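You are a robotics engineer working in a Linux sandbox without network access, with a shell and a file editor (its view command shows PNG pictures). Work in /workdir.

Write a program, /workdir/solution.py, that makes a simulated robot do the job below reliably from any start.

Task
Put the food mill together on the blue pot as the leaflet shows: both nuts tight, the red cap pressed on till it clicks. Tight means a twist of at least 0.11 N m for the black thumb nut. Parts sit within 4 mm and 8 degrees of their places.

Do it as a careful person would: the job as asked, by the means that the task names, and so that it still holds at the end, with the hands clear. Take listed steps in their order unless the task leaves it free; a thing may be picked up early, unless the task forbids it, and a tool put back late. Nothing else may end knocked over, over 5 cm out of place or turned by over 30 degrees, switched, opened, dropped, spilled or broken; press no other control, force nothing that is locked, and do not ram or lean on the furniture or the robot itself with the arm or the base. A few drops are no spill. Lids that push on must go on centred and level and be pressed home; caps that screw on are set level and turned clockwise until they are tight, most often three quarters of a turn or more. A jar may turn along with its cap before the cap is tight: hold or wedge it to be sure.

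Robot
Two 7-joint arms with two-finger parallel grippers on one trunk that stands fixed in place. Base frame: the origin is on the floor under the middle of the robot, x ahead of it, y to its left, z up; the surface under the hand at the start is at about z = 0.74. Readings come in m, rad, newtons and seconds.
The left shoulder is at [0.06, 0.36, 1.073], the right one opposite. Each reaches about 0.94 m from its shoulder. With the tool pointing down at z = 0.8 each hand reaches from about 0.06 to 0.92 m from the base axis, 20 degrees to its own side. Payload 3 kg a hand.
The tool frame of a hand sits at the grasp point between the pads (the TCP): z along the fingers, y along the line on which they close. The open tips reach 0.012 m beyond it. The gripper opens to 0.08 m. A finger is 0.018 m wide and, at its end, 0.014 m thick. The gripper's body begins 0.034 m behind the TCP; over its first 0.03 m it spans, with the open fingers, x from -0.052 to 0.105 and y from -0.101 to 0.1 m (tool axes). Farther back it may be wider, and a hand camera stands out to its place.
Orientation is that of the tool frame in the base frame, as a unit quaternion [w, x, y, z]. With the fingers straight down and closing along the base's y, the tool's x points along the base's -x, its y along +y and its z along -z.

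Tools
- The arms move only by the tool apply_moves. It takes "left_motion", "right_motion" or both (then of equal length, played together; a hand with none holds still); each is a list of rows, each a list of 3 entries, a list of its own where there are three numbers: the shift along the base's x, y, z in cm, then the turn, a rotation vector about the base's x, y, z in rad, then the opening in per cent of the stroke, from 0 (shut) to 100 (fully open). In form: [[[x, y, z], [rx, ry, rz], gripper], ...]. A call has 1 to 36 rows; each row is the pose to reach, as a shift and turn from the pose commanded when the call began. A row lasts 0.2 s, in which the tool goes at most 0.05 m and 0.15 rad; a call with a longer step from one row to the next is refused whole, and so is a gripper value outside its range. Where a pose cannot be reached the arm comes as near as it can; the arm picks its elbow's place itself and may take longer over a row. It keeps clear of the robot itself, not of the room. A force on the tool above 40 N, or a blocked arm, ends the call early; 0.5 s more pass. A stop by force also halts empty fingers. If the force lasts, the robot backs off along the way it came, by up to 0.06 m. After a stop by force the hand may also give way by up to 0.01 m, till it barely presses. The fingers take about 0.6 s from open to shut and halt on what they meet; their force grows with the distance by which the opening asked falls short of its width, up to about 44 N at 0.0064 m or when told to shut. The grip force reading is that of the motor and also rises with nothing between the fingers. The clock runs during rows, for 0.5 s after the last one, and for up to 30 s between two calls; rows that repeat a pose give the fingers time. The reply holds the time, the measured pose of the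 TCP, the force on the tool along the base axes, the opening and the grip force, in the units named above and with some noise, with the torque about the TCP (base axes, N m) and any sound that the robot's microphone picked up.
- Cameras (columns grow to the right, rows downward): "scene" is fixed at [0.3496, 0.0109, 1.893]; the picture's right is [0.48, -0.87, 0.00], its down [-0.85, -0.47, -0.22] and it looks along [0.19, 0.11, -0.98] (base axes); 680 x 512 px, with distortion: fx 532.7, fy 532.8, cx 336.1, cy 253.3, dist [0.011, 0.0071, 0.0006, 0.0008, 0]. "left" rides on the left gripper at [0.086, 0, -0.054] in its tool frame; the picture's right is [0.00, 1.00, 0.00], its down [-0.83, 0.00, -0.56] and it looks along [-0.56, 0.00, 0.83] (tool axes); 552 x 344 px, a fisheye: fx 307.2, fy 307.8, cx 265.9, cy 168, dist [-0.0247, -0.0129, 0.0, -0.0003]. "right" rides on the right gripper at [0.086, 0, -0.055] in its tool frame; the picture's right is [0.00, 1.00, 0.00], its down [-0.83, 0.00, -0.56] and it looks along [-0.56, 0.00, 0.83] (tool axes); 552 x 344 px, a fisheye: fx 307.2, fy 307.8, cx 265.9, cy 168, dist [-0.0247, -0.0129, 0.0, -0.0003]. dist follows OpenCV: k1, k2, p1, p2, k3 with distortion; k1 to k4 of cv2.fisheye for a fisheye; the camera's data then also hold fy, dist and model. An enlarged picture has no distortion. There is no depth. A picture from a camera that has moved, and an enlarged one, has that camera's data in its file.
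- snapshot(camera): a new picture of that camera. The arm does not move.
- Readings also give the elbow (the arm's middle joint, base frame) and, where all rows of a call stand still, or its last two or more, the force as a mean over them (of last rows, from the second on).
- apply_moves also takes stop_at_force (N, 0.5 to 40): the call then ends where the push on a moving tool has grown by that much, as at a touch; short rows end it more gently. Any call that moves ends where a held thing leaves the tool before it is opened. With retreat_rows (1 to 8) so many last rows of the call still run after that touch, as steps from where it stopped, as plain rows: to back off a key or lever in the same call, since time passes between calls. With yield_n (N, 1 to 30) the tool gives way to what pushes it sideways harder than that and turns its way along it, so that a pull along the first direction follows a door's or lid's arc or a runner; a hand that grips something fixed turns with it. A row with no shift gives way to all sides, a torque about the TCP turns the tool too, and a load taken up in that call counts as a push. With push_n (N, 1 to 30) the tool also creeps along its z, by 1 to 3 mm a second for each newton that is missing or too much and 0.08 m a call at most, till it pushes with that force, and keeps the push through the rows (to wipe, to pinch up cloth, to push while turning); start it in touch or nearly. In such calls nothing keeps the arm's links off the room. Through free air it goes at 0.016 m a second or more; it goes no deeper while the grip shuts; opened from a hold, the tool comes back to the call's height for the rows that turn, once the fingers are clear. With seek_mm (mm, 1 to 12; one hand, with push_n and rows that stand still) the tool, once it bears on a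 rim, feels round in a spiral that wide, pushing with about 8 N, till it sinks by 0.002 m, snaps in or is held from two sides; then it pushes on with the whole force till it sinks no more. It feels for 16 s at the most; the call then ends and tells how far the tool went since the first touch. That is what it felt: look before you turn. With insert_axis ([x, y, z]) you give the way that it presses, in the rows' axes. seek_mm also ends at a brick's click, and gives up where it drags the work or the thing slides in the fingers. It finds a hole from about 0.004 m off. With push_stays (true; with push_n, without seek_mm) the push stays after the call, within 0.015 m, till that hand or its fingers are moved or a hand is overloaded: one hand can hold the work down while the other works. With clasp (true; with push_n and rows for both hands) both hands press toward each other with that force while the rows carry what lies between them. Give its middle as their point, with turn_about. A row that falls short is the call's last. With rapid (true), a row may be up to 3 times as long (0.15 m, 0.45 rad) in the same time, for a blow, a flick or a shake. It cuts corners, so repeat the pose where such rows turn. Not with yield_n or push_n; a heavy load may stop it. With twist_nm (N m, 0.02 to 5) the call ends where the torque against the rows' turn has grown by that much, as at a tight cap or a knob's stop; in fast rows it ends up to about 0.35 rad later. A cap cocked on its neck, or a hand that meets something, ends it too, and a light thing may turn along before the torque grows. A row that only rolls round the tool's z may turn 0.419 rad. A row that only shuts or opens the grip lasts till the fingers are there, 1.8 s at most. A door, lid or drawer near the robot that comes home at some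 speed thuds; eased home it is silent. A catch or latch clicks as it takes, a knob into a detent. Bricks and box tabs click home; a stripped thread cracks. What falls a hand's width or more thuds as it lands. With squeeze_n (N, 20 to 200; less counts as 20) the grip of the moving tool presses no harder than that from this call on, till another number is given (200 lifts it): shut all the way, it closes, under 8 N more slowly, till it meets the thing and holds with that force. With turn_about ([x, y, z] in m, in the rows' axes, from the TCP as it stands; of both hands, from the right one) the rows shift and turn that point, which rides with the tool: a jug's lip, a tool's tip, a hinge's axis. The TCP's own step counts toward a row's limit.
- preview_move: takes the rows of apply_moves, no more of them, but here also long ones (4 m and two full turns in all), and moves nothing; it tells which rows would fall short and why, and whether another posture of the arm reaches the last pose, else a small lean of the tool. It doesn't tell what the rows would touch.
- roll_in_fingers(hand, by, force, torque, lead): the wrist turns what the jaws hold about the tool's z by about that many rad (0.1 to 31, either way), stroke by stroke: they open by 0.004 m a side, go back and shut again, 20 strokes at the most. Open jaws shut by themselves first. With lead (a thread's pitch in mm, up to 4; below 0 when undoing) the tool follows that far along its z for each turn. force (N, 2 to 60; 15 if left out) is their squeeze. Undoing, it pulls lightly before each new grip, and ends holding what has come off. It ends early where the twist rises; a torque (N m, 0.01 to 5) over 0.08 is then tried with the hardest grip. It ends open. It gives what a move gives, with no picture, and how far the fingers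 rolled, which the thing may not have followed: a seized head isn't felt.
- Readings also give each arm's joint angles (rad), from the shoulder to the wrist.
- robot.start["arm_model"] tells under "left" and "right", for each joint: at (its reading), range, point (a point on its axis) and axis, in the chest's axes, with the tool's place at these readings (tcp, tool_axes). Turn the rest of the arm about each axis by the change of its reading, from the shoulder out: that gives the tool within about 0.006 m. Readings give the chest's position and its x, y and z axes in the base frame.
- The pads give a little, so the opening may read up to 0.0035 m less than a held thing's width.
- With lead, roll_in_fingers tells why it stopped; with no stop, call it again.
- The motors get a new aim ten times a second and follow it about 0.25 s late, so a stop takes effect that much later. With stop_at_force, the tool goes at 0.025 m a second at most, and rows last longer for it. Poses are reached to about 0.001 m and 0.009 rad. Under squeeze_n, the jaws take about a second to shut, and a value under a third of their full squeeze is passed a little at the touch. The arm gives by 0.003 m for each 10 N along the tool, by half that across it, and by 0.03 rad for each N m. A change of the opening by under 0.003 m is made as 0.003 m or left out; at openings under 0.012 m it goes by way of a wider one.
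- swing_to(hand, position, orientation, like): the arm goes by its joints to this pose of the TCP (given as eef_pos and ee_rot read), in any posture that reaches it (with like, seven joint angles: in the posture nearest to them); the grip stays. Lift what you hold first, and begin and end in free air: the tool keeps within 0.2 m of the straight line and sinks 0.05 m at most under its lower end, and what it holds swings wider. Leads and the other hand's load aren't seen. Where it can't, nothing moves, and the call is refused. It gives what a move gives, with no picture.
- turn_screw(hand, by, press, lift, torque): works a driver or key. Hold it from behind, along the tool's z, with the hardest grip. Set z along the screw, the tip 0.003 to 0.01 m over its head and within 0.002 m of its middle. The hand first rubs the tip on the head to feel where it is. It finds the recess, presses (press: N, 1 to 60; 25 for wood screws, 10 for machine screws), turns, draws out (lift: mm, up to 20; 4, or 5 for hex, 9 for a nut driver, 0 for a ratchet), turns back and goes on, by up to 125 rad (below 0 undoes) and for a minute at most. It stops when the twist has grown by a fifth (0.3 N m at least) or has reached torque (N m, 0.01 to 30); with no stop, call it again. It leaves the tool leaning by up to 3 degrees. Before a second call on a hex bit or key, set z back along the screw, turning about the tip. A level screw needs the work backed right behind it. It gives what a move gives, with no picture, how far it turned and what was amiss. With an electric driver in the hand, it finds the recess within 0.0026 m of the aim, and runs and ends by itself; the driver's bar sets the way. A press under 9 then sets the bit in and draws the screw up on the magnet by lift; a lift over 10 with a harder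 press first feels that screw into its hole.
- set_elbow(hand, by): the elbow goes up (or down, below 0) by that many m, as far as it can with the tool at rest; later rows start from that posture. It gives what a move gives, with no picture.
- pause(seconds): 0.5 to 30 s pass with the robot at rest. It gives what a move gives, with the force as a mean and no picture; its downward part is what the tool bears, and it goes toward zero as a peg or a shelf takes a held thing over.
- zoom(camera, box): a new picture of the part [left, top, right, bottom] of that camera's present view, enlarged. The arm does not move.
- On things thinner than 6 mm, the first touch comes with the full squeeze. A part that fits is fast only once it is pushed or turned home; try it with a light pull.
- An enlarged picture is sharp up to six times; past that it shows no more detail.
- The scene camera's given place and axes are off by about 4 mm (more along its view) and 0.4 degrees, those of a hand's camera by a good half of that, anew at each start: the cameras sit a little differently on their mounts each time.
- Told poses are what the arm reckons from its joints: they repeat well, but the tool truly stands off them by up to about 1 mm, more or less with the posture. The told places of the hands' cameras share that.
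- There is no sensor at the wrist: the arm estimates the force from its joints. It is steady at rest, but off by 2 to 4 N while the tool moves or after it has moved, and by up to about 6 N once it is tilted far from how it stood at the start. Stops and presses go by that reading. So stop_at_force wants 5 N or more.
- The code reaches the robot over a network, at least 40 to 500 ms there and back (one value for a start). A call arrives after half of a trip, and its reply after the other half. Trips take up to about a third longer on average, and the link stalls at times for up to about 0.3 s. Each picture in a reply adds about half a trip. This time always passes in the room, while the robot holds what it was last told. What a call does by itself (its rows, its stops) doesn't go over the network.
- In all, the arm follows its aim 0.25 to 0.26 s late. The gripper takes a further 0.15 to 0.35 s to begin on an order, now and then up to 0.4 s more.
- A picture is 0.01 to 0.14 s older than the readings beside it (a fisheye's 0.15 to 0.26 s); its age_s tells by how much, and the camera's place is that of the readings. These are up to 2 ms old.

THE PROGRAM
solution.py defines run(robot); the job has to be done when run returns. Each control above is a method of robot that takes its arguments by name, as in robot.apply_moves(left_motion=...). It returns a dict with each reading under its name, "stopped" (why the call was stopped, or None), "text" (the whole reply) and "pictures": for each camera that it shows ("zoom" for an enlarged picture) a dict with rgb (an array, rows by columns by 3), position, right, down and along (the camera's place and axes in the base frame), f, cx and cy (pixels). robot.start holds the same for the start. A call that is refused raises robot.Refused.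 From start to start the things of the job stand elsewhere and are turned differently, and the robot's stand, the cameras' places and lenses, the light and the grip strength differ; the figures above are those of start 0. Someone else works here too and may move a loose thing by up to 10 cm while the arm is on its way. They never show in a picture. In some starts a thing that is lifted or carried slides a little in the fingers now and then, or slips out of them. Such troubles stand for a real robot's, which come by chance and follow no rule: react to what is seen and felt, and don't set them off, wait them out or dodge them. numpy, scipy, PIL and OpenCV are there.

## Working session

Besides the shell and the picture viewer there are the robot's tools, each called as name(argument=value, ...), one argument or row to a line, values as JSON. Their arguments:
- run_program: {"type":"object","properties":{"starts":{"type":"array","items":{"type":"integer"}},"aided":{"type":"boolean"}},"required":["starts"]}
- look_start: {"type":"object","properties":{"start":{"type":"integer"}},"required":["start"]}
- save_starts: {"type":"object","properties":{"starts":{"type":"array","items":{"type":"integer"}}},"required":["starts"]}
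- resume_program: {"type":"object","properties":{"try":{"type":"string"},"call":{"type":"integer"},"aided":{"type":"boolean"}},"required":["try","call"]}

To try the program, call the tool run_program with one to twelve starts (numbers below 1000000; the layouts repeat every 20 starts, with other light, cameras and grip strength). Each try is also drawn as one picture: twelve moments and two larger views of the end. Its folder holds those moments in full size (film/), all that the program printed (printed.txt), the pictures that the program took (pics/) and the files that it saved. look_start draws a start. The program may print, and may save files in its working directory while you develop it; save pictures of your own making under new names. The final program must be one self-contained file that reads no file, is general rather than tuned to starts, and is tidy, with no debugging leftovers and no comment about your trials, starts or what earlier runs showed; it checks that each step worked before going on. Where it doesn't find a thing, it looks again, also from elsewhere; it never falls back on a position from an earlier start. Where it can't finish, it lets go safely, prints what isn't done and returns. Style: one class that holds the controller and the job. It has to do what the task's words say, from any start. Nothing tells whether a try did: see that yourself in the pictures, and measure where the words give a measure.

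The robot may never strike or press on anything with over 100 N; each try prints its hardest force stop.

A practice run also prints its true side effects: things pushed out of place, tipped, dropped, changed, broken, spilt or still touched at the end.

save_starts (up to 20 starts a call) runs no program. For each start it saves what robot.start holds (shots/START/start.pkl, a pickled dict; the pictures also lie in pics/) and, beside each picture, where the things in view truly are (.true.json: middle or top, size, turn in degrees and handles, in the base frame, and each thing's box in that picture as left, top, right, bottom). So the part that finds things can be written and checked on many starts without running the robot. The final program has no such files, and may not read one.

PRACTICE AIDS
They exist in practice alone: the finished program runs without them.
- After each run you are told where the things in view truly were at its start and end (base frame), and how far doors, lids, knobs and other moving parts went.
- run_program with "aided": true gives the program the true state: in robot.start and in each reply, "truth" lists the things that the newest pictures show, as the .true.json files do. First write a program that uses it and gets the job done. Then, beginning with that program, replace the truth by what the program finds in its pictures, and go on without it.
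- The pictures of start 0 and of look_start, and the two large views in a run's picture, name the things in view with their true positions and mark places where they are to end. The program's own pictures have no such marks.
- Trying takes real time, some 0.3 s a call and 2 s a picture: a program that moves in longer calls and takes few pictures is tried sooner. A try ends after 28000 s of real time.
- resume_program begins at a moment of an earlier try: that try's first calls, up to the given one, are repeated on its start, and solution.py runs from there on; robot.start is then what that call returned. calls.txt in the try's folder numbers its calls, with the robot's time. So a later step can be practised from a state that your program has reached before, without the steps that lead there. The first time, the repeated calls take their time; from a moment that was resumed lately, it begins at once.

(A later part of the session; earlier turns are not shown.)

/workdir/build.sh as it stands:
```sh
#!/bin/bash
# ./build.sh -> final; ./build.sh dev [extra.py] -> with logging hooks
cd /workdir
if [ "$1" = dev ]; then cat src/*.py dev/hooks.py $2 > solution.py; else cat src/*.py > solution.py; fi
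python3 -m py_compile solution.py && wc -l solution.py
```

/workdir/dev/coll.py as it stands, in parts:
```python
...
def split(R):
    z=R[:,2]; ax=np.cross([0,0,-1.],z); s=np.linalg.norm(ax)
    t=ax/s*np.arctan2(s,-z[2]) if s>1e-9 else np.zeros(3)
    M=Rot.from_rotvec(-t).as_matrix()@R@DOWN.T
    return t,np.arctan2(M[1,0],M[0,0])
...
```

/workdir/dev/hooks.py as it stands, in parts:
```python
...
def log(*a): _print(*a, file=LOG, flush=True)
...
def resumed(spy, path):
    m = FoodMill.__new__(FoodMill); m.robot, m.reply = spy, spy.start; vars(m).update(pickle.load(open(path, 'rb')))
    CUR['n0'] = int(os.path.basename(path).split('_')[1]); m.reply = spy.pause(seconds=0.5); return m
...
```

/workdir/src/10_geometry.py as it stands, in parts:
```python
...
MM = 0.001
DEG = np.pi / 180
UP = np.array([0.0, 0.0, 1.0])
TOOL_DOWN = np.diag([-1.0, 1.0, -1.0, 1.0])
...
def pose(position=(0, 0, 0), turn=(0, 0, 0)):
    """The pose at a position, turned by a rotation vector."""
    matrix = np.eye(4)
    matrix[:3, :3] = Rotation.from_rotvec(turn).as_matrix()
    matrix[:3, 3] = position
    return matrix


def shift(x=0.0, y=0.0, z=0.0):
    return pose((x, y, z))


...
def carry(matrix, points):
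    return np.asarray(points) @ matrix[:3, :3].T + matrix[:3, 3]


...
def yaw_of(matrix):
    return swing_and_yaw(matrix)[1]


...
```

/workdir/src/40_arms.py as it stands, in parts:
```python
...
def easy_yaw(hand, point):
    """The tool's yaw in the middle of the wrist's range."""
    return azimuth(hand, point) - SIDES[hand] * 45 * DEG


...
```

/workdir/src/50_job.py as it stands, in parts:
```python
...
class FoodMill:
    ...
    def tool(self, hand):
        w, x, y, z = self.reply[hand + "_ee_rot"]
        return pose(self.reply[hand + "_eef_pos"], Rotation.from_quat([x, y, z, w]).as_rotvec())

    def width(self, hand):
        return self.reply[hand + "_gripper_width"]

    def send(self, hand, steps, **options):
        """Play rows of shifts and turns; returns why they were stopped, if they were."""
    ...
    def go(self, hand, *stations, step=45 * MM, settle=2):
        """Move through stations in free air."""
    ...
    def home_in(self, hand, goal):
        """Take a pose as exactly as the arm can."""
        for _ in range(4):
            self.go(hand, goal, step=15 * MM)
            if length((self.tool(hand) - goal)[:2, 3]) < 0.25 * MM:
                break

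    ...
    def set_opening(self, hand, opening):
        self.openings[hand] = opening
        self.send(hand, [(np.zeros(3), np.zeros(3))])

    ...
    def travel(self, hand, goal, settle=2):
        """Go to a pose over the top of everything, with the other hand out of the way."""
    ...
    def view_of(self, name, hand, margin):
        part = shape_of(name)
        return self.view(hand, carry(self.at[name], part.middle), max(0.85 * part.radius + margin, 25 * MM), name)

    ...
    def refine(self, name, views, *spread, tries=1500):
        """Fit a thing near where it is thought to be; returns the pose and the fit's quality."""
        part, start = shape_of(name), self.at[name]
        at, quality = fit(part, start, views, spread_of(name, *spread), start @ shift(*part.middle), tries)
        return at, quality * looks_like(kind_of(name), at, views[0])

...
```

```bash
cd /workdir && sed -n 270,530p src/50_job.py
```

```text
                    if min(around, own) > MM:
                        found.append((cost + max(0, 1 - around / (20 * MM)) * 2, hand, grasp, angle))
        return sorted(found, key=lambda entry: entry[0])

    def seat(self, name, yaw=0.0):
        """Where a part belongs, turned as near to a yaw as the leaflet allows."""
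        spec = STEPS[name]
        entry = (self.at[spec.base] @ spec.seat @ shift(z=spec.entry))[:3, 3]
        if spec.guide in self.at:
            guide = self.at[spec.guide]
            entry[:2] = carry(guide, (0, 0, entry[2] - guide[2, 3]))[:2]
        if name == "hopper":
            wanted = wrap(azimuth("left", entry) + np.pi / 2 - yaw, np.pi)
            yaw += np.sign(wanted) * max(abs(wanted) - 15 * DEG, 0)
        elif name in ("paddle", "bar", "crank"):
            wanted = yaw_of(self.at["paddle"]) + np.pi / 2 if name == "crank" else yaw_of(self.at["hopper"])
            yaw += wrap(wanted - yaw, np.pi)
        return pose(entry - spec.entry * UP, yaw * UP)

    def plan_fitting(self, name):
        """The hand, grasp and final yaw with which a part can go straight to its seat, if any."""
        spec, best = STEPS[name], (np.inf, None)
        yaws = {round(wrap(yaw_of(self.seat(name, yaw))), 3) for yaw in np.arange(24) * 15 * DEG}
        seats = [(yaw, self.seat(name, yaw)) for yaw in sorted(yaws)]
        for cost, hand, grasp, angle in self.grasps(name, 25 * DEG):
            cost += abs(angle) / (15 * DEG) + blindness(name, grasp)
            if cost >= best[0]:
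                continue
            options = [(max(strain(hand, seat @ shift(z=rise) @ grasp) for rise in (0, spec.entry + 0.08)), yaw, seat)
                       for yaw, seat in seats]
            for extra, yaw, seat in sorted(options, key=lambda entry: entry[0]):
                if cost + extra >= best[0]:
                    break
                tool = seat @ shift(z=spec.drop) @ grasp
                if self.clearance(hand, tool, spec.width + 10 * MM, without=name) > 0.7 * MM:
                    best = cost + extra, (hand, grasp, yaw)
        return best[1]

    def resting_spots(self, name):
        """Free spots for a part within the left hand's reach, each with a cost, the best first."""
        radius = length(shape_of(name).cloud[:, :2]).max()
        others = np.vstack([carry(at, shape_of(other).cloud)[:, :2] for other, at in self.at.items() if other != name])
        found = []
        for spot, flat in self.free_spots:
            room = length(others - spot).min() - radius
            cost = strain("left", pose(np.r_[spot, TABLE], azimuth("left", spot) * UP) @ TOOL_DOWN)
            cost += length(spot - self.at[name][:2, 3]) + max(0, 1 - room / 0.07) + max(0, 1 - flat / (radius + 0.02))
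            if room > 10 * MM and np.isfinite(cost):
                found.append((cost, spot))
        return sorted(found, key=lambda entry: entry[0])

    def plan_transfer(self, name):
        """The hand, grasp and resting pose that make a part easier to take: nearer, upright, or turned."""
        part, best = shape_of(name), (np.inf, None)
        spots = self.resting_spots(name)[:40:2]
        for cost, hand, grasp, angle in self.grasps(name, np.pi):
            leftover = np.clip(0, -22 * DEG - angle, 38 * DEG - angle)
            cost += abs(leftover) / (2 * DEG)
            stance = pose(turn=grasp[:3, 1] * leftover)
            stance[2, 3] = TABLE - carry(stance, part.cloud)[:, 2].min()
            for extra, spot in spots:
                for heading in np.arange(12) * 30 * DEG * (cost + extra < best[0]):
                    rest = shift(*spot) @ spin(heading) @ stance
                    total = cost + extra + strain(hand, rest @ grasp)
                    if name == "crank":
                        total += strain("left", levelled(rest) @ TOOL_DOWN)
                    if total < best[0] and self.clearance(hand, rest @ grasp, WIDE_OPEN, without=name) > 10 * MM:
                        best = total, (hand, grasp, rest)
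        if best[1] is None:
            raise RuntimeError(f"no hand can take the {name}")
        return best[1]

    # ----------------------------------------------------------- handling

    def close_on(self, name, hand, tool):
        """Bring the open fingers down around a part, and shut them."""
        spec = STEPS[name]
        self.openings[hand] = spec.width + FINGER_PLAY
        self.go(hand, tool @ shift(z=-28 * MM), step=15 * MM, settle=1)
        self.feel(hand, tool, force=8, step=3 * MM)
        arrived = length((self.tool(hand) - tool)[:3, 3]) < 4 * MM
        if arrived:
            self.set_opening(hand, 0)
        if not arrived or abs(self.width(hand) - spec.width) > 2.5 * MM:
            self.let_go(name, hand)
            raise RuntimeError(f"the fingers missed the {name}")

    def let_go(self, name, hand):
        """Open as wide as there is room for, and draw back."""
        openings = STEPS[name].width + np.array([36, 26, 16]) * MM
        roomy = [wide for wide in openings if self.clearance(hand, self.tool(hand), wide, without=name) > 3 * MM]
        self.set_opening(hand, max(roomy, default=STEPS[name].width + 11 * MM))
        self.go(hand, self.tool(hand) @ shift(z=-PICK_GAP), step=15 * MM, settle=0)

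    def approach(self, name, hand, grasp):
        """Hover at a part and look once more at how it lies."""
        self.openings[hand] = STEPS[name].width + FINGER_PLAY + 20 * MM * (name != "hopper")
        self.travel(hand, self.at[name] @ grasp @ shift(z=-PICK_GAP))
        at, quality = self.refine(name, [self.view_of(name, hand, 12 * MM)], 4, 3, 1.5, 3)
        if quality < 0.5:
            raise RuntimeError(f"the {name} is no longer where it was")
        self.at[name] = levelled(at) if tilt_of(self.at[name]) < 2.5 * DEG else at

    def pick(self, name, hand, grasp):
        self.approach(name, hand, grasp)
        self.close_on(name, hand, self.at[name] @ grasp)
        at = self.at.pop(name)
        self.load = SimpleNamespace(name=name, hand=hand, pose=inverse(self.tool(hand)) @ at, origin=at)
        self.go(hand, shift(z=30 * MM) @ self.tool(hand), step=10 * MM, settle=0)

    def measure_load(self):
        """Find how the part lies in the fingers; it may have slid along the pads or swung between them."""
        load = self.load
        tool, part = self.tool(load.hand), shape_of(load.name)
        start = tool @ load.pose
        view = self.view(load.hand, carry(start, part.middle), max(0.9 * part.radius, 35 * MM), load.name)
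        turn = min(part.period / 2, (15 if kind_of(load.name) == "nut" else 4) * DEG)
        closing = start[:3, :3].T @ tool[:3, 1]
        frame = pose(tool[:3, 3], rotvec(start @ spin(np.arctan2(closing[1], closing[0]) - np.pi / 2)))
        at, quality = fit(part, start, [view], [6 * MM, 1.5 * MM, 6 * MM, 2 * DEG, 12 * DEG, turn],
                          tool if load.name == "hopper" else frame, 6000)
        if quality < 0.5:
            raise RuntimeError(f"the {load.name} doesn't lie in the fingers as it should")
        load.pose = inverse(tool) @ at

    def release(self):
        load, self.load = self.load, None
        self.at[load.name] = self.tool(load.hand) @ load.pose
        self.let_go(load.name, load.hand)

    def set_down(self, rest):
        """Lower the load onto the table or a board, and let it go."""
        hand, tool = self.load.hand, rest @ inverse(self.load.pose)
        self.travel(hand, shift(z=BOARD + 12 * MM) @ tool, settle=0)
        self.feel(hand, shift(z=-2 * MM) @ tool)
        self.release()

    def over_seat(self, yaw, height):
        """The tool's pose that holds the load at a height over its seat."""
        return self.seat(self.load.name, yaw) @ shift(z=height) @ inverse(self.load.pose)

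    def line_up(self, yaw):
        """Look at the load and its seat from the left, from the right and from just above."""
        name, hand = self.load.name, self.load.hand
        spec, sightings = STEPS[name], {}
        top = max(carry(self.at[other], shape_of(other).cloud)[:, 2].max() for other in self.seated)
        high = max(spec.entry + 2 * LOOK_GAP, top + LOOK_GAP - self.seat(name)[2, 3])
        for side, height in ((1, high), (-1, high), (0, spec.entry + LOOK_GAP)):
            tool = self.over_seat(yaw, height)
            self.travel(hand, shift(*side * LOOK_ASIDE * tool[:2, 1]) @ tool)
            if side >= 0:
                self.measure_load()
            for thing in filter(None, (spec.base, spec.guide)):
                if kind_of(thing) == "stud" and side > 0:
                    self.at[thing] = self.at[spec.base] @ spec.seat
                views = sightings.setdefault(thing, [])
                views.append(self.view_of(thing, hand, 10 * MM))
                if thing in ("paddle", "disc"):
                    views.append(self.view(hand, carry(self.seat(name), (0, 0, spec.entry)), 25 * MM, thing))
                spread = (5, 2, 1, 5) if side > 0 else (1.5, 1, 0.5, 1)
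                at, quality = self.refine(thing, views, *((2, 1, 0.1, 0) if kind_of(thing) == "stud" else spread))
                if quality < 0.5:
                    raise RuntimeError(f"the {thing} is no longer where it was")
                self.at[thing] = at

    def insert(self, yaw):
        """Lower the load onto its seat by feel, trying a little to the side wherever it catches."""
        name, hand = self.load.name, self.load.hand
        spec = STEPS[name]
        height = spec.entry
        for nudge in NUDGES:
            self.home_in(hand, shift(*nudge) @ self.over_seat(yaw, height + 2.5 * MM))
            bottom = self.over_seat(yaw, spec.drop or -1.5 * MM)
            self.feel(hand, at_height(self.tool(hand), bottom[2, 3]))
            height = (self.tool(hand) - self.over_seat(yaw, 0))[2, 3]
            if height < spec.drop + 2.5 * MM or name == "cap":
                return
        raise RuntimeError(f"the {name} won't go into its place")

    def sits(self, name):
        """Whether a part, as last seen, is on its seat."""
        at = self.at[name]
        error = inverse(self.seat(name, yaw_of(at))) @ at
        rise = STEPS[name].entry if kind_of(name) in ("nut", "cap") else 2.5 * MM
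        return (length(error[:2, 3]) < 3 * MM and -3 * MM < error[2, 3] < rise
                and length(rotvec(error)) < (10 if kind_of(name) in ("nut", "cap") else 5) * DEG)

    # -------------------------------------------------------------- steps

    def install(self, name):
        """Bring a part to its seat, by way of a better spot if need be, until it is seen to sit."""
        for _ in range(6):
            for hand in filter(self.twisted, SIDES):
                self.park(hand)
            self.locate(name)
            if self.sits(name):
                self.seated.append(name)
                return
            plan = self.plan_fitting(name)
            hand, grasp, goal = plan or self.plan_transfer(name)
            self.pick(name, hand, grasp)
            if plan:
                self.line_up(goal)
                self.insert(goal)
                self.release()
            else:
                self.set_down(goal)
        raise RuntimeError(f"the {name} doesn't stay in its place")

    def roll(self, hand, angle, sink=0.0, pace=0.4, **options):
        """Turn the upright tool about its axis; returns how far it turned and whether it was stopped."""
        before, count = tool_angles(hand, self.tool(hand))[1], int(np.ceil(abs(angle) / pace))
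        axis = -self.tool(hand)[:3, 2]
        stopped = self.send(hand, [(-sink * part * axis, angle * part * axis)
                                   for part in np.arange(1, count + 1) / count], **options)
        return tool_angles(hand, self.tool(hand))[1] - before, bool(stopped)

    def tighten(self, name):
        raise NotImplementedError

    def press_cap(self, name):
        raise NotImplementedError

    def recover(self):
        """Get the hands free after something went wrong."""
        load = self.load
        if load and self.width(load.hand) > STEPS[load.name].width / 2:
            self.set_down(load.origin)
        elif load:
            self.load = None
            self.set_opening(load.hand, WIDE_OPEN)

    def persist(self, action, name):
        """Try a step until it has worked; false if it never does."""
        for _ in range(6):
            try:
                self.recover()
                action(name)
                return True
            except (RuntimeError, self.robot.Refused) as trouble:
                print(f"{name}: {trouble}")
        return False

    def assemble(self):
        self.survey()
        self.locate("pot")
        self.seated.append("pot")
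        for name in STEPS:
            if not self.persist(self.install, name):
                print("not done:", name)
                break
        for hand in SIDES:
            self.park(hand)


def run(robot):
    FoodMill(robot).assemble()
```

```bash
cd /workdir && ls runs/ | tail -30 && ls runs/018_start4 | grep -v fit | head -60 && tail -20 runs/018_start4/log.txt | cut -c1-250
```

```text
009_start4
010_start4
011_start0
011_start6
011_start9
012_start11
012_start12
012_start14
012_start16
012_start3
012_start32
012_start6
012_start7
013_start0
013_start1
013_start2
013_start3
013_start4
013_start5
014_start3
015_start3
016_start4
017_start2
018_start0
018_start1
018_start4
018_start5
018_start6
018_start7
019_start0
calls.txt
film
film.png
log.txt
pics
printed.txt
solution.py
state_115_line_up.pkl
state_123_insert.pkl
state_132_install.pkl
state_140_line_up.pkl
state_151_insert.pkl
state_160_install.pkl
state_169_line_up.pkl
state_178_install.pkl
state_186_line_up.pkl
state_197_insert.pkl
state_203_install.pkl
state_212_line_up.pkl
state_226_insert.pkl
state_233_install.pkl
state_241_line_up.pkl
state_252_insert.pkl
state_258_install.pkl
state_266_line_up.pkl
state_277_insert.pkl
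state_286_install.pkl
state_294_line_up.pkl
state_305_insert.pkl
state_319_install.pkl
state_329_line_up.pkl
state_340_insert.pkl
state_38_install.pkl
state_46_line_up.pkl
state_54_insert.pkl
state_63_install.pkl
state_68_install.pkl
  fit88 #319 crank q=0.82 at [616.  186.7 867.2] moved [ 1.4 -0.2 -0.7] tilt 1.9 yaw -30.2 err [ 0.5  0.  -0.8] T.tilt 6 T.yaw -30.0 0.2s
install #319 t=444.8 cpu=43 cap J [[0.382, 0.222, -0.073], [-0.408, -0.447, -0.304]]
  fit89 #322 cap q=0.97 at [ 411.3 -152.8  747.3] moved [1.3 1.2 3.3] tilt 0.4 yaw -0.0 err [-0.7  0.2 -0.7] T.tilt 0 T.yaw -119.0 0.1s
plan_fitting #322 t=452.5 cpu=43 cap
   -> left pitch/yaw at pick [0. 0. 0.] -105 goal 45
pick #322 t=452.5 cpu=44 cap left
  fit90 #325 cap q=1.00 at [ 412.2 -152.7  747.9] moved [0.9 0.1 0.6] tilt 0.3 yaw -0.0 err [ 0.2  0.3 -0.1] T.tilt 0 T.yaw -119.0 0.1s
    #327 t=466.3 l [ 411.7 -155.4  762.6] w 0.035 F [-0.6, -0.3, 0.6] M [-0.23, -0.03, 0.14] {'stop_at_force': 8} 
line_up #329 t=468.7 cpu=44 0.785 J [[0.859, 0.648, 0.113], [-0.396, -0.45, -0.318]]
  fit91 #331 cap q=0.85 at [645.  206.  928.5] moved [0.4 0.7 0.2] tilt 0.6 yaw 45.1 err [-0.1  0.9  0.5] T.tilt 0 T.yaw -74.0 0.1s
  fit92 #333 paddle q=0.81 at [613.2 187.9 808. ] moved [-0.2  0.7  0.6] tilt 1.1 yaw 60.7 err [ 0.1  0.7 -0. ] T.tilt 1 T.yaw -120.0 0.3s
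  fit93 #336 paddle q=0.86 at [613.2 187.6 807.6] moved [-0.  -0.3 -0.4] tilt 1.2 yaw 60.3 err [ 0.1  0.2 -0.4] T.tilt 1 T.yaw -120.0 0.5s
  fit94 #338 cap q=0.90 at [615.  186.9 908.2] moved [-0.1  0.2  0.1] tilt 0.2 yaw 45.2 err [-0.   0.8  0.2] T.tilt 0 T.yaw -74.0 0.1s
  fit95 #340 paddle q=0.89 at [613.2 187.5 807.5] moved [ 0.  -0.  -0.1] tilt 1.2 yaw 60.2 err [ 0.1  0.2 -0.5] T.tilt 1 T.yaw -120.0 0.7s
insert #340 t=476.7 cpu=46 0.785
    #345 t=486.5 l [617.1 183.9 899.9] w 0.0187 F [0.5, 0.0, 1.6] M [-0.19, -0.02, 0.07] {'stop_at_force': 6} 
release #345 t=486.5 cpu=46
  fit96 #349 cap q=0.97 at [614.9 186.6 884.3] moved [-0.5 -0.1  0.2] tilt 1.9 yaw 45.2 err [-0.8  0.5  0.3] T.tilt 2 T.yaw -74.0 0.1s
    #351 t=496.7 l [ 359.7  630.2 1059.6] w 0.0798 F [-0.6, -1.0, 0.7] M [-0.08, -0.02, 0.15] {'hand': 'left', 'position': [0.36, 0.63, 1.06], 'orientation': [0.0, 0.0, 1.0, 0.0], 'like': [-0.73, -0.5, 0.0, 2.5, 0.0, 1.15, -0.73]} 
!! end t=496.7 calls=351 cpu=46 real=616
```

View /workdir/runs/018_start4/film.png

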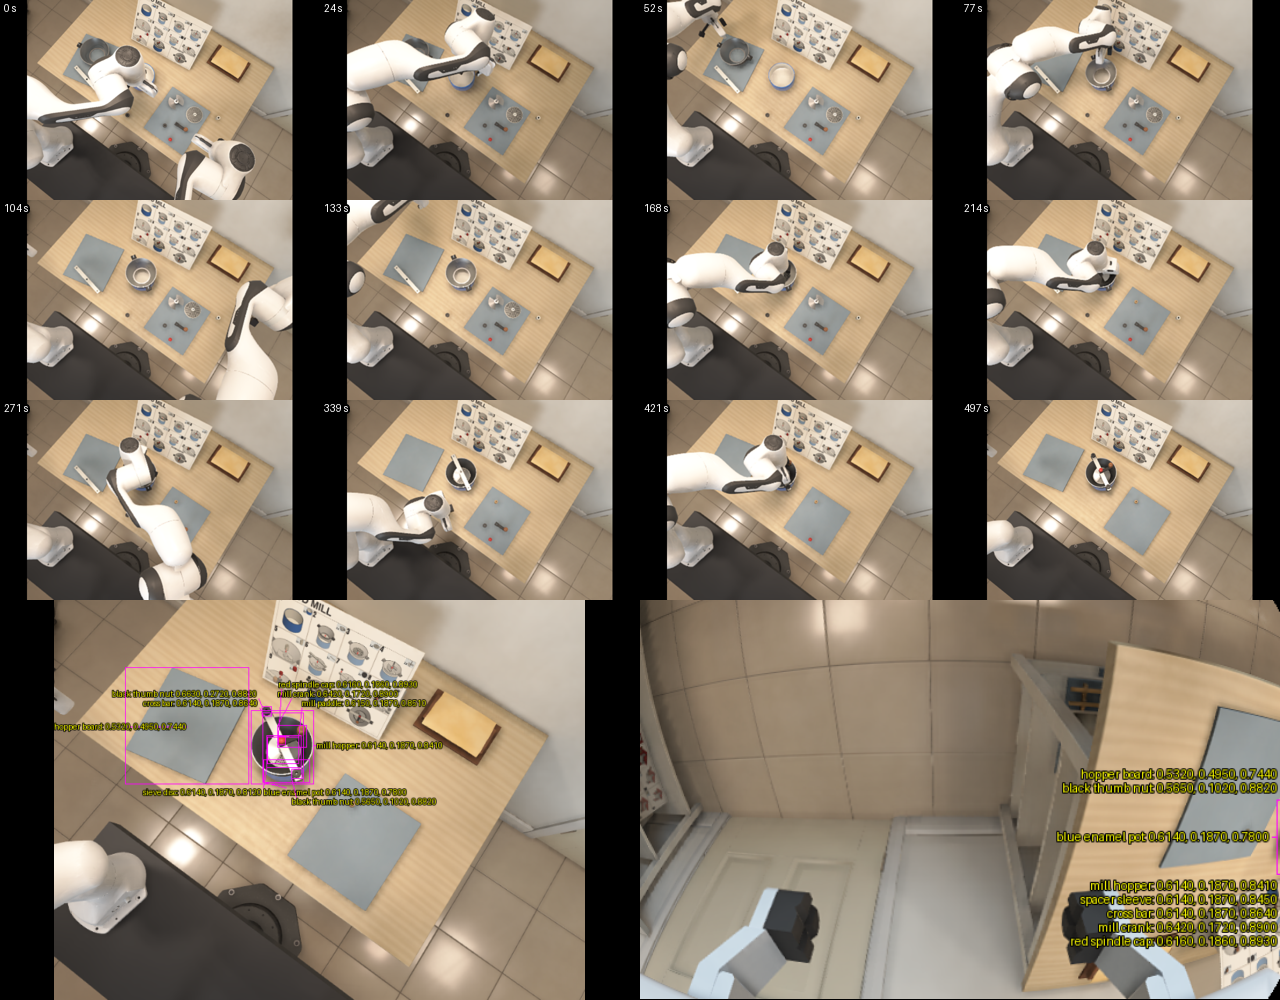

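```bash
cd /workdir && sed -n '/install #233/,/install #286/p' runs/018_start4/log.txt | cut -c1-220; sed -n 250,290p runs/018_start4/calls.txt | cut -c1-150
```

```text
install #233 t=336.1 cpu=34 nut 1 J [[0.489, 0.106, -0.192], [-0.408, -0.447, -0.304]]
  fit57 #235 nut q=0.73 at [384.3 129.1 740.8] moved [ 0.3  3.1 -3.2] tilt 0.5 yaw -2.3 err [-0.7  1.   0.8] T.tilt 0 T.yaw 58.0 0.1s
  fit58 #235 nut q=0.78 at [383.7 129.2 741.3] moved [-0.3  3.2 -2.7] tilt 2.1 yaw -2.5 err [-1.1  1.1  1.3] T.tilt 0 T.yaw 58.0 0.1s
  fit59 #235 nut q=0.37 at [383.7 129.6 759.5] moved [-0.3  3.6 -0.5] tilt 169.2 yaw -83.8 err [-0.2  0.5  3.6] T.tilt 0 T.yaw 58.0 0.1s
plan_fitting #235 t=339.1 cpu=34 nut 1
   -> left pitch/yaw at pick [0. 0. 0.] -78 goal 15
pick #235 t=339.1 cpu=35 nut 1 left
  fit60 #237 nut q=0.77 at [384.7 129.6 740.5] moved [ 1.1  0.4 -0.7] tilt 1.1 yaw -2.0 err [-0.3  1.4  0.5] T.tilt 0 T.yaw 58.0 0.1s
    #239 t=347.1 l [385.5 127.  755.2] w 0.0387 F [-1.7, 0.6, 1.5] M [-0.13, -0.06, 0.11] {'stop_at_force': 8} 
line_up #241 t=349.6 cpu=35 0.262 J [[0.621, 0.269, 0.002], [-0.408, -0.447, -0.304]]
  fit61 #243 nut q=0.88 at [693.6 288.3 909.3] moved [ 0.8 -1.2 -0.6] tilt 0.7 yaw 14.3 err [ 0.6  0.2 -0.7] T.tilt 0 T.yaw 74.0 0.2s
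  fit62 #244 bar q=0.96 at [614.3 186.8 859.9] moved [-0.1  0.6  0.4] tilt 0.2 yaw 60.3 err [ 0.3 -0.2 -0.1] T.tilt 0 T.yaw -120.0 0.1s
  fit63 #245 stud q=0.50 at [662.9 272.1 867.8] moved [ 0.   0.2 -0.1] tilt 0.2 yaw 60.3  0.1s
  fit64 #247 bar q=0.98 at [614.2 186.4 859.6] moved [-0.1 -0.4 -0.3] tilt 0.3 yaw 60.2 err [ 0.2 -0.6 -0.4] T.tilt 0 T.yaw -120.0 0.2s
  fit65 #248 stud q=0.69 at [662.9 272.3 868. ] moved [-0.   0.2  0.1] tilt 0.2 yaw 60.3  0.1s
  fit66 #250 nut q=0.91 at [663.  272.5 894.9] moved [ 0.  -0.1 -0.1] tilt 0.3 yaw 14.8 err [-0.  -0.5 -0.1] T.tilt 1 T.yaw 75.0 0.2s
  fit67 #251 bar q=0.98 at [614.3 186.3 859.4] moved [ 0.  -0.1 -0.1] tilt 0.6 yaw 60.2 err [ 0.2 -0.7 -0.6] T.tilt 0 T.yaw -120.0 0.3s
  fit68 #252 stud q=0.54 at [663.  272.3 867.7] moved [ 0.  -0.  -0.2] tilt 0.2 yaw 60.3  0.1s
insert #252 t=356.8 cpu=37 0.262
    #254 t=361.9 l [663.5 271.  888.7] w 0.0227 F [0.9, 1.0, -1.2] M [-0.07, 0.24, 0.18] {'stop_at_force': 6} 
release #254 t=361.9 cpu=37
  fit69 #258 nut q=0.77 at [662.8 272.3 873.4] moved [-0.1  0.3  0. ] tilt 0.8 yaw 15.0 err [-0.1  0.4 -0.6] T.tilt 0 T.yaw 75.0 0.2s
install #258 t=367.2 cpu=37 nut 2 J [[0.436, 0.283, -0.309], [-0.408, -0.447, -0.304]]
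  fit70 #260 nut q=0.78 at [459.  -83.5 748. ] moved [1.  0.5 4. ] tilt 0.8 yaw 7.2 err [-0.1  0.4 -0. ] T.tilt 0 T.yaw 37.0 0.1s
plan_fitting #260 t=370.8 cpu=37 nut 2
   -> left pitch/yaw at pick [0. 0. 0.] -98 goal 30
pick #260 t=370.8 cpu=38 nut 2 left
  fit71 #262 nut q=0.80 at [459.3 -83.8 747.8] moved [ 0.3 -0.3 -0.2] tilt 0.6 yaw 7.2 err [ 0.2  0.2 -0.2] T.tilt 0 T.yaw 37.0 0.1s
    #264 t=378.4 l [458.4 -85.8 762.3] w 0.0387 F [0.3, -1.4, 1.8] M [0.15, 0.08, 0.14] {'stop_at_force': 8} 
line_up #266 t=381.0 cpu=38 0.524 J [[0.712, 0.599, 0.126], [-0.408, -0.447, -0.304]]
  fit72 #268 nut q=0.91 at [599.3 110.4 910.6] moved [-0.4 -0.5 -0.6] tilt 0.2 yaw 30.0 err [ 0.2 -0.5 -0.4] T.tilt 0 T.yaw 60.0 0.2s
  fit73 #269 bar q=0.97 at [614.5 187.1 859.5] moved [0.3 0.8 0.1] tilt 0.6 yaw 60.2 err [ 0.5  0.2 -0.5] T.tilt 0 T.yaw -120.0 0.1s
  fit74 #270 stud q=0.80 at [565.4 102.1 867.9] moved [-0.4  0.1 -0. ] tilt 0.6 yaw 60.2  0.1s
  fit75 #272 bar q=0.98 at [614.3 186.8 859.6] moved [-0.2 -0.3  0.2] tilt 0.6 yaw 60.2 err [ 0.3 -0.2 -0.4] T.tilt 0 T.yaw -120.0 0.2s
  fit76 #273 stud q=0.76 at [565.3 101.9 867.5] moved [-0.  -0.2 -0.3] tilt 0.6 yaw 60.2  0.1s
  fit77 #275 nut q=0.93 at [565.4 102.6 895.7] moved [-0.  0.  0.] tilt 0.2 yaw 29.9 err [ 0.4 -0.3 -0.3] T.tilt 0 T.yaw 60.0 0.2s
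  fit78 #276 bar q=0.98 at [614.3 186.8 859.5] moved [ 0.   0.  -0.1] tilt 0.6 yaw 60.2 err [ 0.3 -0.2 -0.5] T.tilt 0 T.yaw -120.0 0.3s
  fit79 #277 stud q=0.69 at [565.3 101.9 867.5] moved [ 0.   0.  -0.1] tilt 0.6 yaw 60.2  0.1s
insert #277 t=387.7 cpu=40 0.524
    #282 t=396.1 l [565.8 100.3 889.4] w 0.0227 F [-1.1, 0.2, 0.7] M [0.01, -0.15, 0.22] {'stop_at_force': 6} 
release #282 t=396.1 cpu=40
  fit80 #286 nut q=0.79 at [564.5 102.7 874.5] moved [-0.9  0.7  0.2] tilt 1.5 yaw 29.9 err [-0.3  0.6  0.5] T.tilt 0 T.yaw 60.0 0.2s
install #286 t=401.4 cpu=40 crank J [[0.536, 0.154, -0.065], [-0.408, -0.447, -0.304]]
250 356.9 s zoom
251 357.2 s zoom
252 357.7 s zoom
253 359.1 s apply_moves
254 361.9 s apply_moves
255 363.5 s apply_moves
256 364.7 s apply_moves
257 367.2 s apply_moves
258 367.3 s zoom
259 370.8 s apply_moves
260 370.9 s zoom
261 374.2 s apply_moves
262 374.2 s zoom
263 375.6 s apply_moves
264 378.4 s apply_moves
265 379.6 s apply_moves
266 381.0 s apply_moves
267 383.6 s apply_moves
268 383.7 s zoom
269 384.0 s zoom
270 384.3 s zoom
271 385.8 s apply_moves
272 385.9 s zoom
273 386.3 s zoom
274 387.7 s apply_moves
275 387.8 s zoom
276 388.1 s zoom
277 388.6 s zoom
278 390.0 s apply_moves
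279 391.2 s apply_moves
280 392.4 s apply_moves
281 393.5 s apply_moves
282 396.1 s apply_moves
283 397.5 s apply_moves
284 398.9 s apply_moves
285 401.4 s apply_moves
286 401.4 s zoom
287 404.1 s apply_moves
288 404.2 s zoom
289 406.6 s apply_moves
290 406.7 s zoom
```

```bash
cd /workdir && cat > /tmp/x.py <<'EOF'

VERBOSE = True
def nut_truth(spy, m):
    for t in spy.truth:
        if any(k in t['name'] for k in ('nut', 'hopper', 'pot', 'bar')) and 'board' not in t['name']: log('   T', t['name'], t.get('centre'), t.get('yaw'), t.get('tilt'))
def dev_main(spy):
    m = resumed(spy, '/workdir/runs/018_start4/state_286_install.pkl')
    for name in ('nut 2', 'nut 1'):
        hand = 'left'
        m.openings[hand] = 0.05
        views = []
        e = easy_yaw(hand, m.at[name][:3, 3])
        for turn in (-60 * DEG, 60 * DEG, 0):
            grasp = pose(m.at[name][:3, 3] + 15 * MM * UP, (e + turn) * UP) @ TOOL_DOWN
            m.travel(hand, grasp @ shift(z=-25 * MM))
            views.append(m.view_of(name, hand, 10 * MM))
            m.at[name], q = m.refine(name, views, 2, 2, 2, 15)
        nut_truth(spy, m)
        grasp = pose(carry(m.at[name], (0, 0, 10 * MM))[:3] + 5 * MM * UP, e * UP) @ TOOL_DOWN
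        m.openings[hand] = 0.034
        m.home_in(hand, grasp)
        for k in range(4):
            m.reply = spy.roll_in_fingers(hand=hand, by=20, force=15, torque=0.2, lead=1)
            log(m.reply['text'][-600:])
            spy.snapshot(camera=hand); nut_truth(spy, m)
            if m.reply['stopped'] or 'twist' in m.reply['text']: break
        m.go(hand, m.tool(hand) @ shift(z=-25 * MM))
        m.at[name], q = m.refine(name, [m.view_of(name, hand, 10 * MM)], 2, 7, 2, 15)
        nut_truth(spy, m)
EOF
./build.sh dev /tmp/x.py
```

```text
1344 solution.py
```

resume_program(
  try="018_start4",
  call=286,
  aided=true,
)

```text
start 4: the program ran to its end; ended at 587 s after 23 calls; force stops 0; side effects: fm nut0 is still touched; picture: runs/020_start4/film.png
truly, at the start (base frame, m): blue enamel pot middle [0.614, 0.187, 0.78], turned 11.0 degrees; mill hopper middle [0.576, 0.504, 0.788], turned -79.0 degrees; sieve disc middle [0.61, -0.19, 0.757], turned -90.0 degrees; mill paddle middle [0.61, -0.06, 0.794], turned -90.0 degrees; spacer sleeve middle [0.671, -0.31, 0.754], turned 52.0 degrees; cross bar middle [0.419, 0.455, 0.752], turned -102.0 degrees; mill crank middle [0.505, -0.164, 0.771], turned -90.0 degrees; black thumb nut middle [0.385, 0.128, 0.748], turned 58.0 degrees; black thumb nut middle [0.459, -0.084, 0.756], turned 37.0 degrees; red spindle cap middle [0.412, -0.153, 0.757], turned -119.0 degrees; paddle board middle [0.53, -0.125, 0.752], turned -90.0 degrees
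truly, at the end (base frame, m): blue enamel pot middle [0.614, 0.187, 0.78], turned 11.0 degrees; mill hopper middle [0.617, 0.188, 0.848], turned -124.0 degrees; sieve disc middle [0.614, 0.185, 0.82], turned -42.0 degrees; mill paddle middle [0.617, 0.188, 0.858], turned -125.0 degrees; spacer sleeve middle [0.616, 0.187, 0.853], turned 106.0 degrees; cross bar middle [0.619, 0.189, 0.872], turned -124.0 degrees; mill crank middle [0.505, -0.164, 0.771], turned -90.0 degrees; black thumb nut middle [0.675, 0.272, 0.879], turned 61.0 degrees; black thumb nut middle [0.564, 0.11, 0.894], turned 30.0 degrees; red spindle cap middle [0.412, -0.153, 0.757], turned -119.0 degrees; food mill leaflet middle [0.903, 0.202, 0.873], turned -85.0 degrees; hopper board middle [0.532, 0.495, 0.744], turned -79.0 degrees; paddle board middle [0.53, -0.125, 0.752], turned -90.0 degrees
Traceback (most recent call last):
  File "solution.py", line 1307, in run
    dev_main(spy)
    ~~~~~~~~^^^^^
  File "solution.py", line 1336, in dev_main
    m.home_in(hand, grasp)
    ~~~~~~~~~^^^^^^^^^^^^^
  File "solution.py", line 775, in home_in
    self.go(hand, goal, step=15 * MM)
    ~~~~~~~^^^^^^^^^^^^^^^^^^^^^^^^^^
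  File "solution.py", line 770, in go
    raise RuntimeError(stopped or f"the {hand} arm fell short")
RuntimeError: the left arm fell short

end t=587.4 calls=23 cpu=3 real=214
```

```bash
cd /workdir && cat runs/020_start4/log.txt | cut -c1-420
```

```text
    #1 t=402.6 l [565.8 102.  986.8] w 0.0798 F [-1.6, 1.4, 0.9] M [-0.21, -0.08, 0.08] {'seconds': 0.5} 
    #2 t=406.6 l [564.7 102.5 914.7] w 0.0498 F [0.8, -1.3, 1.1] M [0.13, 0.14, 0.08]  
  fit1 #3 nut q=0.75 at [565.3 102.3 873.7] moved [ 0.8 -0.4 -0.8] tilt 0.5 yaw 30.3 err [ 0.3  0.3 -0.3] T.tilt 0 T.yaw 60.0 0.1s
    #4 t=411.4 l [565.1 102.4 913.5] w 0.0498 F [-0.8, -0.1, 1.2] M [-0.2, 0.14, 0.02]  
  fit2 #5 nut q=0.69 at [565.1 102.4 873.7] moved [-0.3  0.  -0.1] tilt 0.6 yaw 29.7 err [ 0.1  0.3 -0.3] T.tilt 0 T.yaw 60.0 0.2s
    #6 t=414.6 l [564.9 102.6 913.5] w 0.0498 F [-0.9, -0.9, 1.0] M [-0.13, 0.06, -0.06]  
  fit3 #7 nut q=0.71 at [565.  102.4 873.7] moved [-0.   0.1 -0. ] tilt 0.7 yaw 29.9 err [ 0.1  0.4 -0.3] T.tilt 0 T.yaw 60.0 0.3s
   T blue enamel pot [0.614, 0.187, 0.78] 11.0 0
   T mill hopper [0.614, 0.187, 0.841] -120.0 0
   T cross bar [0.614, 0.187, 0.864] -120.0 0
   T black thumb nut [0.663, 0.272, 0.882] 75.0 0
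   T black thumb nut [0.565, 0.102, 0.882] 60.0 0
    #8 t=416.5 l [565.3 102.4 888.6] w 0.0338 F [-2.0, -0.4, 1.4] M [-0.11, -0.17, 0.05]  
    #9 t=478.8 l [563.4 101.4 886.3] w 0.036 F [-1.8, -0.1, 2.4] M [-0.12, -0.22, -0.09] {'hand': 'left', 'by': 20, 'force': 15, 'torque': 0.2, 'lead': 1} fingers rolled: 18.85 | strokes: 7
_joint angles: [-0.328, 0.468, 0.815, 2.14, -0.522, 0.738, -3.574]
left_elbow: [0.2619, 0.365, 1.3299]
right_eef_pos: [0.3611, -0.6295, 1.0599]
right_ee_rot: [-0.001, -0.002, 1.0, -0.001]
right_ft_force: [-0.8, -0.5, 2.4]
right_mean force: [-0.73, -0.54, 2.1]
right_ft_torque: [0.08, -0.11, 0.02]
right_gripper_width: 0.0798
right_finger_force: 0.1
right_joint angles: [-0.408, -0.447, -0.304, 2.538, -0.152, 1.037, -0.609]
right_elbow: [-0.0099, -0.3572, 1.392]
chest position: [0.0002, -0.0001, 1.073]
chest axes: [[1.0, 0.0, 0.0], [0.0, 1.0, 0.0], [0.0, 0.0, 1.0]]
fingers rolled: 18.85
strokes: 7
   T blue enamel pot [0.614, 0.187, 0.78] 11.0 0
   T mill hopper [0.613, 0.186, 0.841] -121.0 0
   T cross bar [0.614, 0.185, 0.864] -121.0 0
   T black thumb nut [0.664, 0.27, 0.882] 74.0 0
   T black thumb nut [0.563, 0.102, 0.879] 63.0 0
    #11 t=538.6 l [561.7 103.3 884. ] w 0.036 F [-1.6, -0.8, 0.9] M [0.0, -0.19, 0.03] {'hand': 'left', 'by': 20, 'force': 15, 'torque': 0.2, 'lead': 1} fingers rolled: 15.708 | strokes: 6
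ft_joint angles: [-0.374, 0.482, 0.855, 2.154, -0.562, 0.726, -3.559]
left_elbow: [0.264, 0.3729, 1.3279]
right_eef_pos: [0.3611, -0.6296, 1.0599]
right_ee_rot: [-0.001, -0.002, 1.0, -0.001]
right_ft_force: [0.5, 0.3, 1.4]
right_mean force: [0.45, 0.37, 1.4]
right_ft_torque: [-0.07, 0.08, 0.03]
right_gripper_width: 0.0798
right_finger_force: 0.0
right_joint angles: [-0.407, -0.447, -0.305, 2.538, -0.152, 1.037, -0.609]
right_elbow: [-0.0099, -0.3572, 1.392]
chest position: [0.0002, -0.0001, 1.073]
chest axes: [[1.0, 0.0, 0.0], [0.0, 1.0, 0.0], [0.0, 0.0, 1.0]]
fingers rolled: 15.708
strokes: 6
   T blue enamel pot [0.614, 0.187, 0.78] 11.0 0
   T mill hopper [0.614, 0.186, 0.841] -122.0 0
   T cross bar [0.614, 0.185, 0.864] -122.0 0
   T black thumb nut [0.665, 0.269, 0.882] 73.0 0
   T black thumb nut [0.562, 0.103, 0.877] -118.0 0
    #13 t=572.6 l [560.6 104.4 884.4] w 0.036 F [-0.3, 1.0, 1.3] M [-0.17, 0.12, 0.14] {'hand': 'left', 'by': 20, 'force': 15, 'torque': 0.2, 'lead': 1} fingers rolled: 3.648 | strokes: 4 | stopped: the twist at the wrist rose to the torque asked for
.246]
left_elbow: [0.2279, 0.303, 1.347]
right_eef_pos: [0.3611, -0.6295, 1.0599]
right_ee_rot: [-0.001, -0.002, 1.0, -0.001]
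right_ft_force: [-0.4, -1.0, 1.0]
right_mean force: [-0.38, -1.04, 0.95]
right_ft_torque: [0.06, -0.04, 0.04]
right_gripper_width: 0.0798
right_finger_force: 0.0
right_joint angles: [-0.407, -0.447, -0.305, 2.538, -0.154, 1.037, -0.609]
right_elbow: [-0.0099, -0.3572, 1.392]
chest position: [0.0002, -0.0001, 1.073]
chest axes: [[1.0, 0.0, 0.0], [0.0, 1.0, 0.0], [0.0, 0.0, 1.0]]
fingers rolled: 3.648
strokes: 4
stopped: the twist at the wrist rose to the torque asked for
   T blue enamel pot [0.614, 0.187, 0.78] 11.0 0
   T mill hopper [0.615, 0.186, 0.841] -124.0 0
   T cross bar [0.615, 0.185, 0.864] -124.0 0
   T black thumb nut [0.67, 0.267, 0.882] 71.0 0
   T black thumb nut [0.56, 0.105, 0.876] 31.0 0
    #15 t=573.9 l [560.3 105.1 909.3] w 0.033 F [-0.5, -0.1, 0.4] M [-0.06, -0.08, 0.0]  
  fit4 #16 nut q=0.13 at [562.5 103.  866.1] moved [-2.6  0.6 -7.6] tilt 0.5 yaw 20.7 err [ 2.4 -2.  -1.9] T.tilt 0 T.yaw 31.0 0.1s
   T blue enamel pot [0.614, 0.187, 0.78] 11.0 0
   T mill hopper [0.615, 0.186, 0.841] -124.0 0
   T cross bar [0.615, 0.185, 0.864] -124.0 0
   T black thumb nut [0.67, 0.267, 0.882] 71.0 0
   T black thumb nut [0.56, 0.105, 0.876] 31.0 0
    #17 t=577.4 l [662.8 271.8 913.7] w 0.05 F [-0.7, -0.4, 1.6] M [-0.13, -0.01, 0.05]  
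  fit5 #18 nut q=0.16 at [662.5 270.4 873.8] moved [-0.3 -1.9  0.4] tilt 0.7 yaw 8.1 err [-7.6  3.4 -0.2] T.tilt 0 T.yaw 71.0 0.1s
    #19 t=582.2 l [662.7 270.4 913.5] w 0.05 F [-1.1, -1.5, 1.7] M [0.05, -0.15, 0.15]  
  fit6 #20 nut q=0.17 at [662.1 268.3 871.8] moved [-0.5 -2.  -2. ] tilt 1.7 yaw 14.5 err [-8.2  1.2 -2.2] T.tilt 0 T.yaw 71.0 0.2s
    #21 t=585.5 l [662.2 267.9 911.3] w 0.05 F [-1.4, 0.4, 1.3] M [-0.11, -0.13, 0.11]  
  fit7 #22 nut q=0.19 at [664.8 266.8 870.3] moved [ 2.7 -1.5 -1.5] tilt 3.3 yaw 8.6 err [-5.7 -0.1 -3.7] T.tilt 0 T.yaw 71.0 0.3s
   T blue enamel pot [0.614, 0.187, 0.78] 11.0 0
   T mill hopper [0.615, 0.186, 0.841] -124.0 0
   T cross bar [0.615, 0.185, 0.864] -124.0 0
   T black thumb nut [0.67, 0.267, 0.882] 71.0 0
   T black thumb nut [0.56, 0.105, 0.876] 31.0 0
    #23 t=587.4 l [668.5 270.7 897. ] w 0.035 F [0.1, 7.0, 21.6] M [0.16, -0.48, 0.16]  
!! Traceback (most recent call last):
  File "solution.py", line 1307, in run
    dev_main(spy)
    ~~~~~~~~^^^^^
  File "solution.py", line 1336, in dev_main
    m.home_in(hand, grasp)
    ~~~~~~~~~^^^^^^^^^^^^^
  File "solution.py", line 775, in home_in
    self.go(hand, goal, step=15 * MM)
    ~~~~~~~^^^^^^^^^^^^^^^^^^^^^^^^^^
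  File "solution.py", line 770, in go
    raise RuntimeError(stopped or f"the {hand} arm fell short")
RuntimeError: the left arm fell short

!! end t=587.4 calls=23 cpu=3 real=214
```

```bash
cd /workdir && tail -26 runs/020_start4/calls.txt; cat > /tmp/x.py <<'EOF'

VERBOSE = False
def dev_main(spy):
    m = resumed(spy, '/workdir/runs/018_start4/state_286_install.pkl')
    hand = 'left'
    def tq(n=6):
        ms = []
        for _ in range(n):
            m.reply = spy.r.pause(seconds=0.5); ms.append(m.reply['left_ft_torque'][2])
        return np.mean(ms), np.std(ms)
    def ny():
        r = spy.r.zoom(camera=hand, box=[200, 150, 330, 280])
        return [(t['centre'], t['yaw']) for t in r['truth'] if ('nut' in t['name'] and t['centre'][0] < 0.6) or t['name'] == 'mill hopper']
    log('free', tq(), ny())
    m.set_opening(hand, 0)
    log('grip', tq(), ny(), m.width(hand))
    for k in range(26):
        m.send(hand, [(np.zeros(3), -UP * DEG * (1 if k < 8 else 2) * i) for i in (1, 2, 2)])
        extra = [x for x in m.reply['text'].split('\n') if 'heard' in x or 'stopped' in x]
        log(k, 'yaw %.1f' % (yaw_of(m.tool(hand) @ TOOL_DOWN) / DEG), '%.3f +- %.3f' % tq(), ny(), extra)
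        if any('crack' in x for x in extra): break
EOF
./build.sh dev /tmp/x.py
```

```text
284 398.9 s apply_moves
285 401.4 s apply_moves
286 401.4 s zoom
287 402.6 s pause
288 406.6 s apply_moves
289 406.7 s zoom
290 411.4 s apply_moves
291 411.5 s zoom
292 414.6 s apply_moves
293 414.7 s zoom
294 416.5 s apply_moves
295 478.8 s roll_in_fingers
296 478.9 s snapshot
297 538.6 s roll_in_fingers
298 538.7 s snapshot
299 572.6 s roll_in_fingers
300 572.7 s snapshot
301 573.9 s apply_moves
302 574.0 s zoom
303 577.4 s apply_moves
304 577.5 s zoom
305 582.2 s apply_moves
306 582.3 s zoom
307 585.5 s apply_moves
308 585.6 s zoom
309 587.4 s apply_moves
1336 solution.py
```

resume_program(
  try="020_start4",
  call=300,
  aided=true,
)

```text
start 4: the program ran to its end; ended at 794 s after 224 calls; force stops 0; side effects: fm nut1 is still touched; picture: runs/021_start4/film.png
truly, at the start (base frame, m): blue enamel pot middle [0.614, 0.187, 0.78], turned 11.0 degrees; mill hopper middle [0.576, 0.504, 0.788], turned -79.0 degrees; sieve disc middle [0.61, -0.19, 0.757], turned -90.0 degrees; mill paddle middle [0.61, -0.06, 0.794], turned -90.0 degrees; spacer sleeve middle [0.671, -0.31, 0.754], turned 52.0 degrees; cross bar middle [0.419, 0.455, 0.752], turned -102.0 degrees; mill crank middle [0.505, -0.164, 0.771], turned -90.0 degrees; black thumb nut middle [0.385, 0.128, 0.748], turned 58.0 degrees; black thumb nut middle [0.459, -0.084, 0.756], turned 37.0 degrees; red spindle cap middle [0.412, -0.153, 0.757], turned -119.0 degrees; paddle board middle [0.53, -0.125, 0.752], turned -90.0 degrees
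truly, at the end (base frame, m): blue enamel pot middle [0.617, 0.188, 0.78], turned 12.0 degrees; mill hopper middle [0.618, 0.187, 0.841], turned -125.0 degrees; sieve disc middle [0.617, 0.186, 0.812], turned -42.0 degrees; mill paddle middle [0.617, 0.186, 0.85], turned -125.0 degrees; spacer sleeve middle [0.617, 0.186, 0.845], turned 106.0 degrees; cross bar middle [0.618, 0.186, 0.864], turned -125.0 degrees; mill crank middle [0.505, -0.164, 0.771], turned -90.0 degrees; black thumb nut middle [0.674, 0.268, 0.882], turned 70.0 degrees; black thumb nut middle [0.562, 0.107, 0.876], turned 16.0 degrees; red spindle cap middle [0.412, -0.153, 0.757], turned -119.0 degrees; paddle board middle [0.53, -0.125, 0.752], turned -90.0 degrees; food mill leaflet middle [0.903, 0.202, 0.873], turned -85.0 degrees; hopper board middle [0.532, 0.495, 0.744], turned -79.0 degrees
end t=787.1 calls=28 cpu=1 real=380
```

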